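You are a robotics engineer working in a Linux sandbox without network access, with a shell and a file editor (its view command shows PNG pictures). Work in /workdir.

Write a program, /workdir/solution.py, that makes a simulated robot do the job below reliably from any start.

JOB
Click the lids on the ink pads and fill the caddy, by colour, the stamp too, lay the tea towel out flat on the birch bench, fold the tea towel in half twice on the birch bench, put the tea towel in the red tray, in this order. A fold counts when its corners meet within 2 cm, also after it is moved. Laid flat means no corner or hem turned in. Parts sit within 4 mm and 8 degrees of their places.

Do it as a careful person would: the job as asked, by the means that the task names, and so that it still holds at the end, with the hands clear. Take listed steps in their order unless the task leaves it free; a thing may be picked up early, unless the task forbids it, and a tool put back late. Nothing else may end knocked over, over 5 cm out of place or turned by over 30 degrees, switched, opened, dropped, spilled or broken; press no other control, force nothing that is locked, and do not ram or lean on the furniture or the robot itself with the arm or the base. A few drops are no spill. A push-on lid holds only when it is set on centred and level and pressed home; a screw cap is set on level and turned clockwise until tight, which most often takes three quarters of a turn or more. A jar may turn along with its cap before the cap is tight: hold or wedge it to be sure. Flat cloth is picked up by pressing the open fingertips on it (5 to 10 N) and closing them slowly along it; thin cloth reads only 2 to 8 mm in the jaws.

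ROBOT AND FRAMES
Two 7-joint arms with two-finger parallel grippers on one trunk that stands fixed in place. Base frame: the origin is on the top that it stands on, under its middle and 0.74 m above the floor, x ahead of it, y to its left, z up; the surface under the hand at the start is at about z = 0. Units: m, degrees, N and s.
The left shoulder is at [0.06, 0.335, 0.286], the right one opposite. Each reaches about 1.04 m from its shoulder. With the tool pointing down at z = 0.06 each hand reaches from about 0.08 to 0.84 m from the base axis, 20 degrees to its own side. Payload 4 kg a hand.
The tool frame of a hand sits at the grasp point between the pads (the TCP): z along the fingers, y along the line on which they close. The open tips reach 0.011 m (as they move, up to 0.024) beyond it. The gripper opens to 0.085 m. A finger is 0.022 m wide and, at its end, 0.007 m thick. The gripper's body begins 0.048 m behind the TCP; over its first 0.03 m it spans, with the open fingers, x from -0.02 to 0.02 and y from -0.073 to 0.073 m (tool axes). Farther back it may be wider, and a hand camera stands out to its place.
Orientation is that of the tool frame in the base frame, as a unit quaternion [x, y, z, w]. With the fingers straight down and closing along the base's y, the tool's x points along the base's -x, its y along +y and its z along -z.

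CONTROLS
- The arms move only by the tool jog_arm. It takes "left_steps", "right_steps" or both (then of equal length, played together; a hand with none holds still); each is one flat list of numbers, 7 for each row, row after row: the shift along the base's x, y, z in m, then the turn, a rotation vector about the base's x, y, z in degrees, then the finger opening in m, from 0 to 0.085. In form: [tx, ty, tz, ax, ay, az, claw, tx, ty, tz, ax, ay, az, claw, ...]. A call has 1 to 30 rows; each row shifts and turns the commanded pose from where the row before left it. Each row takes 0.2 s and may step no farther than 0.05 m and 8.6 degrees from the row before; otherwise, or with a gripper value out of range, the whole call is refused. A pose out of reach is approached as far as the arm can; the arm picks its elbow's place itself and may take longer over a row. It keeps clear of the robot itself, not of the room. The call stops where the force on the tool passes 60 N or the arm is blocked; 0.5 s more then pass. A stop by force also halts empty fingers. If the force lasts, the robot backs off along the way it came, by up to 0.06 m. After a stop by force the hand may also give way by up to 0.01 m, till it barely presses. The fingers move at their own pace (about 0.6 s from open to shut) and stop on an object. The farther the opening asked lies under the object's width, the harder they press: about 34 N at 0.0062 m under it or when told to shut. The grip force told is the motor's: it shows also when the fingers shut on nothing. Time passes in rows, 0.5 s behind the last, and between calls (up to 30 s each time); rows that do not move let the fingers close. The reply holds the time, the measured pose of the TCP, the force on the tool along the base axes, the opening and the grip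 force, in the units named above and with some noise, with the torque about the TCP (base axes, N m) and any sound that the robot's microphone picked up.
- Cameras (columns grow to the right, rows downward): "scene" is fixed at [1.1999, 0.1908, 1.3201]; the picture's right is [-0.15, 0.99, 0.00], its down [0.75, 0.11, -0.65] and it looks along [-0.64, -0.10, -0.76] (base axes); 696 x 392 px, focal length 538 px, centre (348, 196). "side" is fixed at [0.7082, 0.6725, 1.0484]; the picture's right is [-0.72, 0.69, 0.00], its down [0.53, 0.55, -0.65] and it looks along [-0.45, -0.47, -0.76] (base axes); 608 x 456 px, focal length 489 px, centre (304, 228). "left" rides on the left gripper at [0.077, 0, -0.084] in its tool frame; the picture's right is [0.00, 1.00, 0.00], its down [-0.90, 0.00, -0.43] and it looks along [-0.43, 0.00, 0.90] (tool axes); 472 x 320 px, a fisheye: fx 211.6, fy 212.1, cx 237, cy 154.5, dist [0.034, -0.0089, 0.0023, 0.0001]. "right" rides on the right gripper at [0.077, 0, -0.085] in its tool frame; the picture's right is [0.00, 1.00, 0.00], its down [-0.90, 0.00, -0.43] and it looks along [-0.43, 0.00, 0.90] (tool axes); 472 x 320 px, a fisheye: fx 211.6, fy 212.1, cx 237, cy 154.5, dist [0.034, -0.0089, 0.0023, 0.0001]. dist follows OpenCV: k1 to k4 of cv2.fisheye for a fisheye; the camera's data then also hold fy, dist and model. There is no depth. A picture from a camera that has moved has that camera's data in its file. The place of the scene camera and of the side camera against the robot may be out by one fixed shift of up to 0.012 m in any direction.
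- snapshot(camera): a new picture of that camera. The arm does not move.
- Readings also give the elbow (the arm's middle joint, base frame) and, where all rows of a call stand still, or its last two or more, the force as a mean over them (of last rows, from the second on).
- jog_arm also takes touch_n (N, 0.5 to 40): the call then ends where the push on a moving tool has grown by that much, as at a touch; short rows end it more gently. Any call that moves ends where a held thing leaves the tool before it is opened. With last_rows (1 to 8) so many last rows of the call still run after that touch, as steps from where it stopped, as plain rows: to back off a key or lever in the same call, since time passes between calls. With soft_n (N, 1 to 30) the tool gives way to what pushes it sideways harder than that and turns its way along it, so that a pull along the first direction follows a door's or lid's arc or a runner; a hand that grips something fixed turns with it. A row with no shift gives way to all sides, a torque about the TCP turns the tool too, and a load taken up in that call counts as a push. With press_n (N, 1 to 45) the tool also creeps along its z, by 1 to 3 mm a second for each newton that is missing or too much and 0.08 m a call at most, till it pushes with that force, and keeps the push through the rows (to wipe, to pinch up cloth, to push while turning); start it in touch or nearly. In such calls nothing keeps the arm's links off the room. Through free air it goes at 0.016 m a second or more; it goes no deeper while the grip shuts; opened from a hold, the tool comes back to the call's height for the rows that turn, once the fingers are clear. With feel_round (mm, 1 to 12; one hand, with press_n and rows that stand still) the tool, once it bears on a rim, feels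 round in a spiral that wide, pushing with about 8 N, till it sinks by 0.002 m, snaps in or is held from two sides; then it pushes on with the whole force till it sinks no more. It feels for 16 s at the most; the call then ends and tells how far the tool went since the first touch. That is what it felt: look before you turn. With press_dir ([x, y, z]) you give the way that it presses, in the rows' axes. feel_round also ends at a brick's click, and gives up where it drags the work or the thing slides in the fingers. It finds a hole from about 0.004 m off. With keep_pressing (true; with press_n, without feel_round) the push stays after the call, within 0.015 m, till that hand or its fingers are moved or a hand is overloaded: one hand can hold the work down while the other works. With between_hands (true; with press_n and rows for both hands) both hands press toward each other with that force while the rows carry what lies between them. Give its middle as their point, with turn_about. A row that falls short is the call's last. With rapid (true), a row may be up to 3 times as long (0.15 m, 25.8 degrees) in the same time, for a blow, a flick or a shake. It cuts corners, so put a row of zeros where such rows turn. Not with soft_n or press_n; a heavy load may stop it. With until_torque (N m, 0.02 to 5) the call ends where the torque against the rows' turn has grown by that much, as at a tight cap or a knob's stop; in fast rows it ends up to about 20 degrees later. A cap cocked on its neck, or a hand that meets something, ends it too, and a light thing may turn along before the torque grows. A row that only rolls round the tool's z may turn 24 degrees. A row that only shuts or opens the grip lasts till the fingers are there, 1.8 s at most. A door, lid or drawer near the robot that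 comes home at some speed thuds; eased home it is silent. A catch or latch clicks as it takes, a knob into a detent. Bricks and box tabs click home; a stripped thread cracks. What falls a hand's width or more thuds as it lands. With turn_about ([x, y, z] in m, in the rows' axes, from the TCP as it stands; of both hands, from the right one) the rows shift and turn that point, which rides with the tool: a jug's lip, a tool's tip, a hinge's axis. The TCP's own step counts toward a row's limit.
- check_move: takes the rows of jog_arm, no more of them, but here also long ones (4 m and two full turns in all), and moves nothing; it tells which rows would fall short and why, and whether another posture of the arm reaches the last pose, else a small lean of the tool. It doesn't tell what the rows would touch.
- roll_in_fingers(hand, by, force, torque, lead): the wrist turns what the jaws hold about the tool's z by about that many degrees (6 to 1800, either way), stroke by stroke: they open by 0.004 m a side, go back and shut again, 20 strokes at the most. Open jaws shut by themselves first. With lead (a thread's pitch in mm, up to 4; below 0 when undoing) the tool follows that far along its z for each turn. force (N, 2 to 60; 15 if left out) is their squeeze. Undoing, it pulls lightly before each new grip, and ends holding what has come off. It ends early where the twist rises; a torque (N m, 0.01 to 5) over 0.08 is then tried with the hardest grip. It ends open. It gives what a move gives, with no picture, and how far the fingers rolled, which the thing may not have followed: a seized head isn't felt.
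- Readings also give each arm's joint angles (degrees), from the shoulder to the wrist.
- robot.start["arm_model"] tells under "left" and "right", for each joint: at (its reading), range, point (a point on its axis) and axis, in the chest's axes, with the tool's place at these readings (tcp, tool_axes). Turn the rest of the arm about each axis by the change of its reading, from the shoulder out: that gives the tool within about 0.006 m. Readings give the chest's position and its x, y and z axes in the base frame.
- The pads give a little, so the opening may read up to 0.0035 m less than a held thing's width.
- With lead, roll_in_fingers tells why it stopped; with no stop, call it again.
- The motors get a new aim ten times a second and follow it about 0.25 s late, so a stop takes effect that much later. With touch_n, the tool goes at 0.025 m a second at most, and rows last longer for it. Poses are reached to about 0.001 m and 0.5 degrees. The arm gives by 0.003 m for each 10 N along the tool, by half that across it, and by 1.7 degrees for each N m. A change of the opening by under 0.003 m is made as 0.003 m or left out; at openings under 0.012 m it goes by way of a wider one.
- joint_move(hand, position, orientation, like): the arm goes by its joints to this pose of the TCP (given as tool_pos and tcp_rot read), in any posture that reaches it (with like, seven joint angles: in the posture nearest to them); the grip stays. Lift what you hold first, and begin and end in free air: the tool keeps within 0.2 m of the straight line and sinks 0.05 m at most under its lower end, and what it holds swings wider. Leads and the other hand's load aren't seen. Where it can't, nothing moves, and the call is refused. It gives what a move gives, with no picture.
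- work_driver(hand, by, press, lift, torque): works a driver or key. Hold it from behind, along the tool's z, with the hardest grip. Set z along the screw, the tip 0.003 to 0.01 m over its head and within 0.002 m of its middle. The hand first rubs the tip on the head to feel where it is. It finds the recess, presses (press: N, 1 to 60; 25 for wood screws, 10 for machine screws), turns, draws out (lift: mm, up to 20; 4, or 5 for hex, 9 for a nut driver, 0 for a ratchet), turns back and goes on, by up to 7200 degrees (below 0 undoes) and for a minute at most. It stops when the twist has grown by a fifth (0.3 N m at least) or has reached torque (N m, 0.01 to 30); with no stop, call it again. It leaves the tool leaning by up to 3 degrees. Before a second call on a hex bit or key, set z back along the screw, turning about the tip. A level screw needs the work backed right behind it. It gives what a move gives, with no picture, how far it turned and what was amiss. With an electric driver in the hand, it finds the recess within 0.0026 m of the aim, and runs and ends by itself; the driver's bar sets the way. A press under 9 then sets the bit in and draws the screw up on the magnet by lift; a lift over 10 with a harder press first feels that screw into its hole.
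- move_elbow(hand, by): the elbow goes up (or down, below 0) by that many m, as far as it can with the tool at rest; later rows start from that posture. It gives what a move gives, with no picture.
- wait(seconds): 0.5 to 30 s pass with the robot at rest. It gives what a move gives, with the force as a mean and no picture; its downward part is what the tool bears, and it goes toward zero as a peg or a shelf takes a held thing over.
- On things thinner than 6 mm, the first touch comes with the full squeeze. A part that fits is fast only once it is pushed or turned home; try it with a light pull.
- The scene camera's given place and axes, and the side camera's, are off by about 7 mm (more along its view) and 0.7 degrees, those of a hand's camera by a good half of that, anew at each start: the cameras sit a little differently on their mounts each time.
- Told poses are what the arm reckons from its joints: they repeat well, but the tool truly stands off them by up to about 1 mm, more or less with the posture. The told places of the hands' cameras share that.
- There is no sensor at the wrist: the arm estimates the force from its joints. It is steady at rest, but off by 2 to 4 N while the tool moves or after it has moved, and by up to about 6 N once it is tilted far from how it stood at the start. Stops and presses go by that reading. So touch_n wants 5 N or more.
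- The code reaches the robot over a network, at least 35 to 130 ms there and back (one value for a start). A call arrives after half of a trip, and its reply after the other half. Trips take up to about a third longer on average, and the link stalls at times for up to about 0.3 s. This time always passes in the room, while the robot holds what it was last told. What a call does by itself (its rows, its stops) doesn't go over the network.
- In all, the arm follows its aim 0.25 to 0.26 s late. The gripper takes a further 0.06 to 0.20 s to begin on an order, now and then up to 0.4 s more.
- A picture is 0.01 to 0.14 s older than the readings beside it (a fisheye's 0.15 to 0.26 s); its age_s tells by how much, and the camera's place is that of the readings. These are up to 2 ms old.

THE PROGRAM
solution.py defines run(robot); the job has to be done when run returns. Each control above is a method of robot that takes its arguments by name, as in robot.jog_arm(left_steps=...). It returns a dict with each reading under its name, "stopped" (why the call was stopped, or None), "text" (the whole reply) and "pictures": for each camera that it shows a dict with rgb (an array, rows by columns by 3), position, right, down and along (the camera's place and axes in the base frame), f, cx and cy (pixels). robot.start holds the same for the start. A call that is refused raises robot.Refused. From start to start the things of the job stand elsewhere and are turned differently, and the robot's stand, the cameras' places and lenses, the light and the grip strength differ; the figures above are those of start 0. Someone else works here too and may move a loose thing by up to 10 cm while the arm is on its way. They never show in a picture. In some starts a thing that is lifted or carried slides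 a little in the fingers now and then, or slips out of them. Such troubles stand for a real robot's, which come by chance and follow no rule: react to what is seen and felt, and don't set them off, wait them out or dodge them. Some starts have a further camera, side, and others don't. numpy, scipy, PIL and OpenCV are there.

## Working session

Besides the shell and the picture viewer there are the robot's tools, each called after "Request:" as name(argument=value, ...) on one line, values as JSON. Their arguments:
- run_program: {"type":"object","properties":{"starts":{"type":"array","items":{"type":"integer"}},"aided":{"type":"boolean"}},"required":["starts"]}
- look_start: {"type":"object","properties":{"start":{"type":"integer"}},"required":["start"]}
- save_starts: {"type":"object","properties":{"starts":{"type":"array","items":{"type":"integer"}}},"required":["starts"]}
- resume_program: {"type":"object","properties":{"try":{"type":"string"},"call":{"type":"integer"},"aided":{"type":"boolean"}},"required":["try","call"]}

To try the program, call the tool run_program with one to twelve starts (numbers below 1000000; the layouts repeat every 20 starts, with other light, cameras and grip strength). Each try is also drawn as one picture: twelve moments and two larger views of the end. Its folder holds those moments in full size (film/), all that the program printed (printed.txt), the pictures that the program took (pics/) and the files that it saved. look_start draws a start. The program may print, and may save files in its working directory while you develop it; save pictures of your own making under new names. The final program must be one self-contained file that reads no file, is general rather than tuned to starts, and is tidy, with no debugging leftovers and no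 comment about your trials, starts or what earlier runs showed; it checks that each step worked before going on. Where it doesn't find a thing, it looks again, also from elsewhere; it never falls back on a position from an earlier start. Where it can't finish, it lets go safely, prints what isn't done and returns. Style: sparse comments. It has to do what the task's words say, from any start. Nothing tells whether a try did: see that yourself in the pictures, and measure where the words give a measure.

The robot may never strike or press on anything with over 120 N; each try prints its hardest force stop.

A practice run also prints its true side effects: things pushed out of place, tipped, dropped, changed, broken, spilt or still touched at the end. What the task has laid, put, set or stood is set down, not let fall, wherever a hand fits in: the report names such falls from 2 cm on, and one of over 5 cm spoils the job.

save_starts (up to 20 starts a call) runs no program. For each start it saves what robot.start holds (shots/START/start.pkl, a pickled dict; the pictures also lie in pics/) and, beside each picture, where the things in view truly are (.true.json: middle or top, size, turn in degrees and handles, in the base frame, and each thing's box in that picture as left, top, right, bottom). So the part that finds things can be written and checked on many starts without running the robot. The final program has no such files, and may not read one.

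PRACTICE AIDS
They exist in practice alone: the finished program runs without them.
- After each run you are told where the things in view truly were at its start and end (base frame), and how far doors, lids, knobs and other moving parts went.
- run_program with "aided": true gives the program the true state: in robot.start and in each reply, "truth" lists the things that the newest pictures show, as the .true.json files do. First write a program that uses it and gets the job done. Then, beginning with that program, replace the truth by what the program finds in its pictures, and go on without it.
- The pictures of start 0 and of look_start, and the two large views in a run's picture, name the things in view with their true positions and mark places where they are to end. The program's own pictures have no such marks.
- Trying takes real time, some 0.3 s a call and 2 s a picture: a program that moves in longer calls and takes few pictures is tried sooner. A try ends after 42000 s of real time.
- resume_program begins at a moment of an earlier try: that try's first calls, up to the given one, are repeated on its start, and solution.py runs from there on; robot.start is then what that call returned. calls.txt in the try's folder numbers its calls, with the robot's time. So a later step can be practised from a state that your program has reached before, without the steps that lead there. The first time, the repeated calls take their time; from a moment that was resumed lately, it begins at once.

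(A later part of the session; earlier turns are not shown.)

```bash
cd /workdir && cat src/b_sight.py src/c_bench.py src/e_cloth.py
```

```text
# ---------------------------------------------------------------- seeing the round parts

COLOURS = ("red", "green", "blue", "orange")
BOARD_TOP = 0.006
CADDY_TOP = 0.02
WELL_DEPTH = 0.008
SHAPES = {  # radius and height of each ring, mm
    "pad": [(18, 0), (18, 19.5), (14.5, 20), (14.5, 25.5), (11.5, 28.5)],
    "lid": [(18.1, 0), (18.3, 12.5), (16, 13.8), (9, 15.2), (2, 16)],
    "capped": [(18, 0), (18.3, 32.5), (16, 33.8), (9, 35.2), (2, 36)],
    "stamp": [(18, 0), (18, 13), (8, 16), (8, 28), (12.1, 36), (12.1, 46), (8, 50)],
    "well": [(19.1, 0)],
}


def chroma(rgb, blur=0.8):
    """Log ratios red/green and green/blue."""
    return -np.diff(np.log(cv2.GaussianBlur(rgb, (0, 0), blur) + 4.0), axis=-1)


def sample(image, pixels):
    pixels = np.float32(pixels)
    return cv2.remap(np.float32(image), pixels[..., 0], pixels[..., 1], cv2.INTER_LINEAR)


def disc(radius):
    return cv2.getStructuringElement(cv2.MORPH_ELLIPSE, (2 * radius + 1,) * 2)


def opened(mask, radius):
    return cv2.morphologyEx(np.uint8(mask), cv2.MORPH_OPEN, disc(radius)) > 0


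def closed(mask, radius):
    return cv2.morphologyEx(np.uint8(mask), cv2.MORPH_CLOSE, disc(radius)) > 0


def grown(mask, radius):
    return cv2.dilate(np.uint8(mask), disc(radius)) > 0


def outlines(mask):
    return [c[:, 0] for c in cv2.findContours(np.uint8(mask), cv2.RETR_EXTERNAL, cv2.CHAIN_APPROX_NONE)[0]]


def wood_tone(view):
    """The commonest chroma on the bench in front of the robot."""
    spots = np.dstack(np.meshgrid(np.arange(0.15, 0.5, 0.004), np.arange(-0.5, 0.5, 0.004), 0.0))
    pixels = view.project(spots)
    tones = sample(chroma(view.rgb, 1.5), pixels)[sample(view.clear, pixels) > 0.99]
    seeds = tones[::len(tones) // 200 + 1]
    near = np.linalg.norm(tones - seeds[:, None], axis=-1) < 0.045
    return np.median(tones[near[np.argmax(near.sum(1))]], axis=0)


def paints(rgb, wood):
    a, b = np.moveaxis(chroma(rgb) - wood, -1, 0)
    red = (a > 0.2) & (b < 0.25 * a - 0.22)
    orange = ~red & ((a > 0.19 + 0.42 * np.maximum(b, 0)) | (a > 0.1) & (b > 0.2 + 0.8 * a))
    return {"red": red, "orange": orange,
            "green": (a < -0.42) & (b > -0.15),
            "blue": (a < -0.22) & (b < -0.45),
            "plain": ~red & ~orange & (a - 0.45 * b > 0.04),
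            "tray": (a > 0.1) & (a - b > 0.33) & (b < 0.1),
            "board": (a < -0.185) & (a > -0.4) & (b < -0.03) & (b > -0.33)}


class Part:
    """A turned thing; its pose is the middle of its foot and its tilt vector in radians."""

    def __init__(self, kind, colour, foot, tilt=(0.0, 0.0)):
        self.kind, self.colour = kind, colour
        self.pose = np.r_[foot, tilt].astype(float)
        self.rings = np.array(SHAPES[kind], float) / 1000
        self.height = self.rings[-1, 1]
        self.sunk = 0.0
        self.score = 0.0

    @property
    def foot(self):
        return self.pose[:3]

    @property
    def xy(self):
        return self.pose[:2]

    @property
    def tilt(self):
        return np.degrees(at(self.pose[3:], 0.0))

    @property
    def middle(self):
        return self.place(UP * self.height / 2)

    def place(self, points):
        return self.foot + points @ cv2.Rodrigues(at(self.pose[3:], 0.0))[0].T

    def silhouette(self, view):
        """Own points that lie on the outline in this view, and their normals in the picture."""
        spokes = np.c_[heading(np.arange(0, 360, 10)).T, np.zeros(36)]
        points = np.concatenate([spokes * r + UP * z for r, z in self.rings if z >= self.sunk])
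        eye = turned(-self.tilt).apply(view.pos - self.foot)
        levels = np.union1d(self.rings[:, 1], np.arange(0, self.height, 0.002))
        along = (levels - eye[2]) / (points[:, 2:] - eye[2])
        crossing = np.linalg.norm(eye[:2] + along[..., None] * (points[:, None, :2] - eye[:2]), axis=-1)
        points = points[np.all(crossing > np.interp(levels, *self.rings.T[::-1]) - 1e-4, axis=1)]
        pixels = view.project(self.place(points))
        tangent = view.project(self.place(points + 0.01 * np.cross(UP, points))) - pixels
        normals = tangent[:, ::-1] * [-1, 1]
        return points, normals / np.maximum(np.linalg.norm(normals, axis=1, keepdims=True), 1e-9)


def edges_along(view, pixels, normals, span, shade=0.1):
    """Where the colour outside has half given way along the normals; which are found, and which in view."""
    steps = np.arange(span + 2, -span - 2.1, -0.5)
    spots = pixels[:, None] + normals[:, None] * steps[:, None]
    beside = normals[:, None, ::-1] * [-1, 1]
    colours = np.mean([sample(view.rgb, spots + k * beside) for k in (-1, 0, 1)], axis=0)
    colours = np.log(ndimage.gaussian_filter1d(colours, 1.0, axis=1, mode="nearest") + 10)
    change = colours - colours[:, :3].mean(1, keepdims=True)
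    change -= (1 - shade) * change.mean(-1, keepdims=True)
    change = np.linalg.norm(change, axis=-1)
    level = 0.5 * np.minimum(change.max(1), 0.6)
    first = np.maximum(np.argmax(change > level[:, None], axis=1), 1)
    inner, outer = (change[np.arange(len(first)), first - k] for k in (0, 1))
    offset = steps[first] + 0.5 * (inner - level) / np.maximum(inner - outer, 1e-6)
    visible = np.all(sample(view.clear, spots) > 0.99, axis=1)
    return offset, visible & (level > 0.03) & (np.abs(offset) < span), visible


def solve(misfit, start, scale):
    """A few robust Gauss-Newton steps."""
    x = np.array(start, float)
    for _ in range(3):
        r = misfit(x)
        slope = np.array([misfit(x + d) - r for d in np.eye(len(x)) * 1e-6]).T / 1e-6
        step, weight = 0 * x, np.ones(len(r))
        for _ in range(8):
            step = np.linalg.solve(slope.T * weight @ slope + np.eye(len(x)), -slope.T * weight @ r)
            weight = 1 / (1 + ((r + slope @ step) / scale) ** 2)
        x += step
    return x, misfit(x)


def fit(views, parts, free, spans=(5, 3, 2), mount=None):
    """Pull the parts' outlines onto the edges in the views; with a mount, correct that too."""
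    for span in spans:
        marks, visible, poses = [], np.zeros(len(parts)), [p.pose.copy() for p in parts]
        for (i, part), view in itertools.product(enumerate(parts), views):
            points, normals = part.silhouette(view)
            pixels = view.project(part.place(points))
            shade = 1.0 if part.kind == "well" else 0.4 if part.sunk else 0.1
            offset, good, seen = edges_along(view, pixels, normals, span, shade)
            marks.append((i, view, points[good], normals[good], (pixels + normals * offset[:, None])[good]))
            visible[i] += seen.sum()

        def misfit(x):
            for k, part in enumerate(parts):
                part.pose[:free] = x[k * free:(k + 1) * free]
            for view in views if mount is not None else ():
                view.remount(x[-6:])
            gaps = [np.sum((v.project(parts[k].place(p)) - q) * n, 1) for k, v, p, n, q in marks]
            return np.concatenate(gaps + [(p.pose - q) * [200, 200, 200, 4, 4] for p, q in zip(parts, poses)])

        start = np.concatenate([p.pose[:free] for p in parts] + ([] if mount is None else [mount]))
        x, rest = solve(misfit, start, 0.25 * span)
        mount = None if mount is None else x[-6:]
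    owner = np.concatenate([np.full(len(m[2]), m[0]) for m in marks])
    for i, part in enumerate(parts):
        part.score = float(np.sum(np.exp(-(rest[:len(owner)][owner == i] / 0.9) ** 2)) / max(visible[i], 20))
    return mount


def blobs(view, wood, colours):
    """Colour and middle pixel of each patch about as large as an ink pad."""
    found, masks = [], paints(view.rgb, wood)
    for colour in colours:
        for line in outlines(closed(opened(masks[colour], 1), 1)):
            hull = cv2.moments(cv2.convexHull(line))
            if hull["m00"] < 40 or not view.clear[line[:, 1], line[:, 0]].all() or line[:, 1].min() == 0:
                continue
            middle = np.array([hull["m10"], hull["m01"]]) / hull["m00"]
            radius = 0.018 * view.f[0] / norm(view.on_plane(middle, 0.017) - view.pos)
            if 0.4 < hull["m00"] / (np.pi * radius ** 2) < 2.6 and cv2.contourArea(line) > 0.5 * hull["m00"]:
                found.append((colour, middle))
    return found


def sightings(views, wood, colours, centre, apart):
    """Patches near the centre, grouped across the views: colour, place, [(view, pixel)]."""
    groups = []
    for view in views:
        for colour, pixel in blobs(view, wood, colours):
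            spot = view.on_plane(pixel, 0.03 if colour == "plain" else 0.017)
            if norm(spot[:2] - centre) > 0.36:
                continue
            near = [g for g in groups if g[0] == colour and norm(g[1] - spot) < apart and g[2][-1][0] is not view]
            if near:
                near[0][2].append((view, pixel))
            else:
                groups.append((colour, spot, [(view, pixel)]))
    return groups


def rough_mount(views, wood, centre):
    groups = [g for g in sightings(views, wood, COLOURS, centre, 0.025) if len(g[2]) > 2]
    if len(groups) < 4:
        raise Trouble("too few ink pads in view to check the camera")

    def misfit(x):
        for view in views:
            view.remount(x[-6:])
        gaps = [view.project(x[3 * k:3 * k + 3]) - pixel for k, g in enumerate(groups) for view, pixel in g[2]]
        return np.r_[np.ravel(gaps), x[-6:] * 100]

    return solve(misfit, np.r_[np.ravel([g[1] for g in groups]), np.zeros(6)], 1.0)[0][-6:]


def resting_poses(board, xy):
    """The foot heights and tilts that a part can have there: on the board, beside it or on its edge."""
    depth, across = float(board.depth(xy)), board.axes[np.argmin(board.margins(xy))]
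    outward = across * np.sign((xy - board.centre) @ across)
    leaning = (0.005, np.radians(16.0) * np.cross(UP, at(outward, 0.0))[:2])
    return [(BOARD_TOP, (0, 0))] * (depth > -0.008) + [(0.0, (0, 0))] * (depth < -0.012) + [leaning] * (-0.026 < depth < 0.008)


def find_parts(views, wood, board, wells=None):
    """Pads, lids and the stamp, and the wells that are empty."""
    found = []
    for well in wells or ():
        empty = Part("well", well.colour, well.foot)
        full = Part("stamp" if well.colour == "plain" else "capped", well.colour, well.foot - UP * WELL_DEPTH)
        full.sunk = WELL_DEPTH
        fit(views, [empty, full], 2, (3,))
        found.append(full if full.score > empty.score + 0.08 else empty)
        found[-1].score += 0.15
    for colour, spot, seen in sightings(views, wood, COLOURS + ("plain",), board.centre, 0.018):
        view, pixel = min(seen, key=lambda s: s[0].rays(s[1])[2])
        for kind in ["stamp"] if colour == "plain" else ["pad", "lid", "capped"] + ["well"] * (wells is None):
            half = SHAPES[kind][-1][1] / 2000
            poses = [(CADDY_TOP, (0, 0))] if kind == "well" else resting_poses(board, view.on_plane(pixel, half + 0.005)[:2])
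            for (z, tilt), free in [(p, 2) for p in poses] + [(poses[0], 5)] * (kind != "well"):
                part = Part(kind, colour, np.zeros(3), tilt)
                part.pose[:3] = at(view.on_plane(pixel, z + half) - part.middle, z)
                fit(views, [part], 2, (5,))
                fit(views, [part], free, (4, 3, 2)[free == 2:])
                part.score -= 0.2 * (free == 5)
                if norm(part.xy - spot[:2]) < 0.03 and -0.004 < part.foot[2] < 0.035:
                    found.append(part)
    parts = []
    for part in sorted(found, key=lambda p: -p.score):
        if part.score > 0.42 and all(norm(part.middle[:2] - p.middle[:2]) > 0.025 for p in parts):
            parts.append(part)
    return parts


# ---------------------------------------------------------------- the bench

TRAY_RIM = 0.035
QUADRANTS = np.array([[1, 1], [1, -1], [-1, -1], [-1, 1]])  # far left, far right, near right, near left


class Plan:
    """A top view at one height; rows run along x, columns along y."""

    def __init__(self, view, centre, half, z=0.0, step=0.002):
        self.origin, self.step = np.subtract(centre, half), step
        self.xy = self.origin + step * np.dstack(np.indices(np.int32(np.broadcast_to(half, 2) * 2 / step)))
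        pixels = view.project(np.dstack([self.xy, np.full(self.xy.shape[:2], z)]))
        self.rgb = sample(view.rgb, pixels)
        self.clear = sample(view.clear, pixels) > 0.99

    def largest(self, mask, least):
        """The outline of the largest patch, if it has that area."""
        line = max(outlines(mask), key=cv2.contourArea, default=None)
        if line is not None and cv2.contourArea(line) * self.step ** 2 > least:
            return self.origin + self.step * line[:, ::-1]
        return None


class Box:
    """The smallest rectangle round some points; its first axis is the one nearer to x."""

    def __init__(self, points):
        angle = wrap(cv2.minAreaRect(np.float32(points * 1000))[2], 90.0)
        self.axes = np.array([heading(angle), heading(angle + 90)])
        own = points @ self.axes.T
        self.half = np.ptp(own, axis=0) / 2
        self.centre = (own.min(0) + self.half) @ self.axes

    def margins(self, xy):
        return self.half - np.abs((xy - self.centre) @ self.axes.T)

    def depth(self, xy):
        """How far inside; negative outside."""
        return self.margins(xy).min(-1)

    def corners(self, margin=0.0):
        return self.centre + QUADRANTS * (self.half + margin) @ self.axes


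class Bench:
    """Where the large things stand, and how the wood looks to each camera."""

    def __init__(self, arms):
        self.arms = arms
        self.board = self.caddy = self.tray = self.edge = None
        for x, y, z in ((0.33, 0.22, 0.42), (0.3, 0.38, 0.48), (0.38, 0.3, 0.34)):
            arms.go({h: [(np.array([x, SIDE[h] * y, z]), down(SIDE[h] * 10))] for h in HANDS})
            views = {h: arms.look(h) for h in HANDS}
            self.wood = {h: wood_tone(views[h]) for h in HANDS}
            for h in HANDS:
                self.see_board(h, views[h])
                self.see_tray(OTHER[h], views[OTHER[h]])
                self.see_edge(h, views[h])
            if self.board and self.tray and self.edge:
                break

    def see_board(self, hand, view):
        plan = Plan(view, (0.34, 0.0), (0.21, 0.65), BOARD_TOP)
        mask = opened(paints(plan.rgb, self.wood[hand])["board"] & plan.clear, 1)
        mask = opened(ndimage.binary_fill_holes(mask) & closed(mask, 11), 5)
        line = plan.largest(grown(mask, 1), 0.015)
        if line is not None:
            self.board = Box(line)

    def see_tray(self, hand, view):
        plan = Plan(view, (0.36, 0.0), (0.3, 0.7), TRAY_RIM)
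        line = plan.largest(opened(paints(plan.rgb, self.wood[hand])["tray"] & plan.clear, 3), 0.05)
        if line is not None:
            self.tray = Box(line)
        return line is not None

    def see_edge(self, hand, view):
        plan = Plan(view, (0.55, 0.0), (0.2, 0.2))
        a, b = np.moveaxis(chroma(plan.rgb) - self.wood[hand], -1, 0)
        wood = (np.abs(a) < 0.08) & (np.abs(b) < 0.09) & plan.clear
        share = wood.sum(1) / np.maximum(plan.clear.sum(1), 20)
        ends = np.flatnonzero((share[:-1] > 0.4) & (share[1:] <= 0.4))
        if len(ends):
            self.edge = plan.xy[ends[-1], 0, 0]

    def sharpen_edge(self, views):
        places = []
        for view in views:
            plan = Plan(view, (self.edge, view.pos[1]), (0.02, 0.25), step=0.0005)
            fall = -np.diff(plan.rgb[:, plan.clear.all(0)] @ [1.0, 0.0, -0.5], axis=0)
            if fall.shape[1] > 300:
                fall = np.median(ndimage.gaussian_filter1d(fall, 4, axis=0), axis=1)
                places.append(plan.xy[np.argmax(fall), 0, 0])
        self.edge = np.mean(places or [self.edge])

    def obstacles(self):
        """The corners and the height of each."""
        things = [(self.board, 0.004, BOARD_TOP), (self.caddy, 0.044, 0.04), (self.tray, 0.006, TRAY_RIM)]
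        return [(box.corners(margin), top) for box, margin, top in things if box]

    def ground(self, xy, radius):
        """The height of what stands near that spot."""
        return max([top for corners, top in self.obstacles() if Box(corners).depth(xy) > -radius], default=0.0)

    def lane(self):
        """The least and the greatest y of the bare stretch in the middle."""
        sides = [corners[:, 1] for corners, _ in self.obstacles()]
        return (max([y.max() for y in sides if y.mean() < 0], default=-0.3),
                min([y.min() for y in sides if y.mean() > 0], default=0.3))

    def park(self, hand):
        out = max(0.35, SIDE[hand] * self.board.centre[1] + 0.245)
        self.arms.go({hand: [(np.array([0.36, SIDE[hand] * out, 0.28]), down(SIDE[hand] * 90))]})


# ---------------------------------------------------------------- seeing the towel

TOWEL = np.array([0.433, 0.334])


def across(v):
    return np.array([-v[1], v[0]])


def cloth_in(plan, wood, bare):
    """Light tints the wood gradually, while the cloth begins with a sharp step to a cooler colour."""
    a, b = np.moveaxis(chroma(plan.rgb) - wood, -1, 0)
    warmth = cv2.medianBlur(np.float32(b + a / 2), 3)
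    stars = opened((np.abs(a + 0.04) > 0.26) & bare, 2)
    plain = bare & ~grown(stars, 4)
    high, low = cv2.dilate(np.where(plain, warmth, -1), disc(5)), cv2.erode(np.where(plain, warmth, 1), disc(5))
    step, share = plain & (high - low > 0.11), (warmth - low) / np.maximum(high - low, 0.01)
    cool = opened(step & (share < 0.45) & (low < -0.08) | plain & (warmth < -0.19), 1) | stars
    warm = step & (share > 0.65) & (warmth > -0.13) | ~grown(cool, 30)
    relief = np.uint8(np.where(bare, np.clip(100 + 300 * warmth, 0, 170), 255))
    labels = cv2.watershed(np.dstack([relief] * 3), np.int32(np.select([~bare, cool, warm], [3, 1, 2])))
    return (labels == 1) | (labels < 0) & (share < 0.5) & bare


class Cloth:
    """The towel as it shows against the bare bench."""

    def __init__(self, bench, views, z=0.003, from_x=0.0):
        masks, ranges = [], []
        for view in views:
            plan = Plan(view, (bench.edge - 0.26, 0.0), (0.27, 0.4), z, 0.0015)
            on_top = plan.xy[..., 0] < bench.edge - 0.007
            bare = np.uint8(plan.clear & on_top & (plan.xy[..., 0] > from_x))
            for corners, top in bench.obstacles():
                hull = np.r_[corners, view.pos[:2] + (corners - view.pos[:2]) * (view.pos[2] - z) / (view.pos[2] - top)]
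                cv2.fillConvexPoly(bare, cv2.convexHull(np.int32((hull - plan.origin)[:, ::-1] / plan.step)), 0)
            masks.append(cloth_in(plan, bench.wood[view.hand], bare > 0))
            ranges.append(np.linalg.norm(plan.xy - view.pos[:2], axis=-1) + (bare == 0))
        hidden = (np.min(ranges, axis=0) >= 1) & on_top
        mask = opened(closed(np.choose(np.argmin(ranges, axis=0), masks), 2), 1)
        self.line = plan.largest(mask, 0.002)
        if self.line is None:
            raise Trouble("the tea towel is not in sight")
        cells = np.int32(np.round((self.line - plan.origin) / plan.step))
        self.mask = cv2.fillPoly(np.zeros(mask.shape, np.uint8), [cells[:, ::-1]], 1) > 0
        self.hem = self.line[~grown(hidden, 2)[tuple(cells.T)]]
        self.points, self.cell = plan.xy[self.mask], plan.step ** 2
        self.area = len(self.points) * self.cell
        self.box = Box(self.line)

    def near(self, xy, radius):
        return self.points[np.linalg.norm(self.points - xy, axis=1) < radius]

    def tip(self, outward, around=None):
        """The point farthest that way."""
        line = self.line
        if around is not None:
            distance = np.linalg.norm(line - around, axis=1)
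            line = line[distance < distance.min() + 0.04]
        reach = line @ outward
        tip = line[reach > reach.max() - 0.003].mean(0)
        return tip + outward * (reach.max() - tip @ outward)

    def shows(self, xy):
        """Is this a true end of the cloth, rather than the end of the view?"""
        return bool(np.any(np.linalg.norm(self.hem - xy, axis=1) < 0.004))

    def corner(self, quadrant):
        """Where the hems beside that corner would meet, and how much cloth is missing there."""
        axes = self.box.axes * np.array(quadrant)[:, None]
        outward = unit(axes.sum(0))
        own = (self.hem - self.tip(outward)) @ axes.T
        lines = []
        for k in (0, 1):
            side = own[(own[:, k] > -0.11) & (own[:, k] < -0.02) & (own[:, 1 - k] > np.maximum(own[:, k], -0.04))]
            if len(side) < 12:
                raise Trouble("a corner of the tea towel is hidden")
            dx, dy, x, y = cv2.fitLine(np.float32(side * 1000), cv2.DIST_HUBER, 1.5, 0.01, 0.01).ravel()
            lines.append((-dy, dx, (dx * y - dy * x) / 1000))
        lines = np.array(lines)
        meeting = np.linalg.lstsq(lines[:, :2], lines[:, 2], rcond=None)[0] @ axes
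        missing = float(meeting @ outward)
        return self.tip(outward) + meeting * (missing > 0), missing

    def shape(self):
        """The lengths of the left, right, far and near sides, and what is missing at the worst corner."""
        corners, missing = zip(*map(self.corner, QUADRANTS))
        return np.array([norm(corners[i] - corners[k]) for i, k in ((0, 3), (1, 2), (0, 1), (3, 2))]), max(missing)

    def inside(self, edge, toward, depth):
        """The point so far in from the outline, on the line from edge to toward."""
        inward = unit(toward - edge)
        nearest = self.line[np.argmin(np.linalg.norm(self.line - edge, axis=1))]
        return edge + inward * ((nearest - edge) @ inward + depth)

    def straddle(self, tip, depth, inward=None):
        """A pinch across a tip with both fingers on the bench: its spot, the way into the cloth, its opening."""
        near = self.near(tip, 0.06) - tip
        inward = unit(near.mean(0)) if inward is None else inward
        along, aside = near @ inward, near @ across(inward)
        band = aside[along < along.min() + depth + 0.011]
        spot = tip + inward * (along.min() + depth) + across(inward) * (band.min() + band.max()) / 2
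        return spot, inward, float(np.clip(np.ptp(band) + 0.012, 0.045, OPEN))
```

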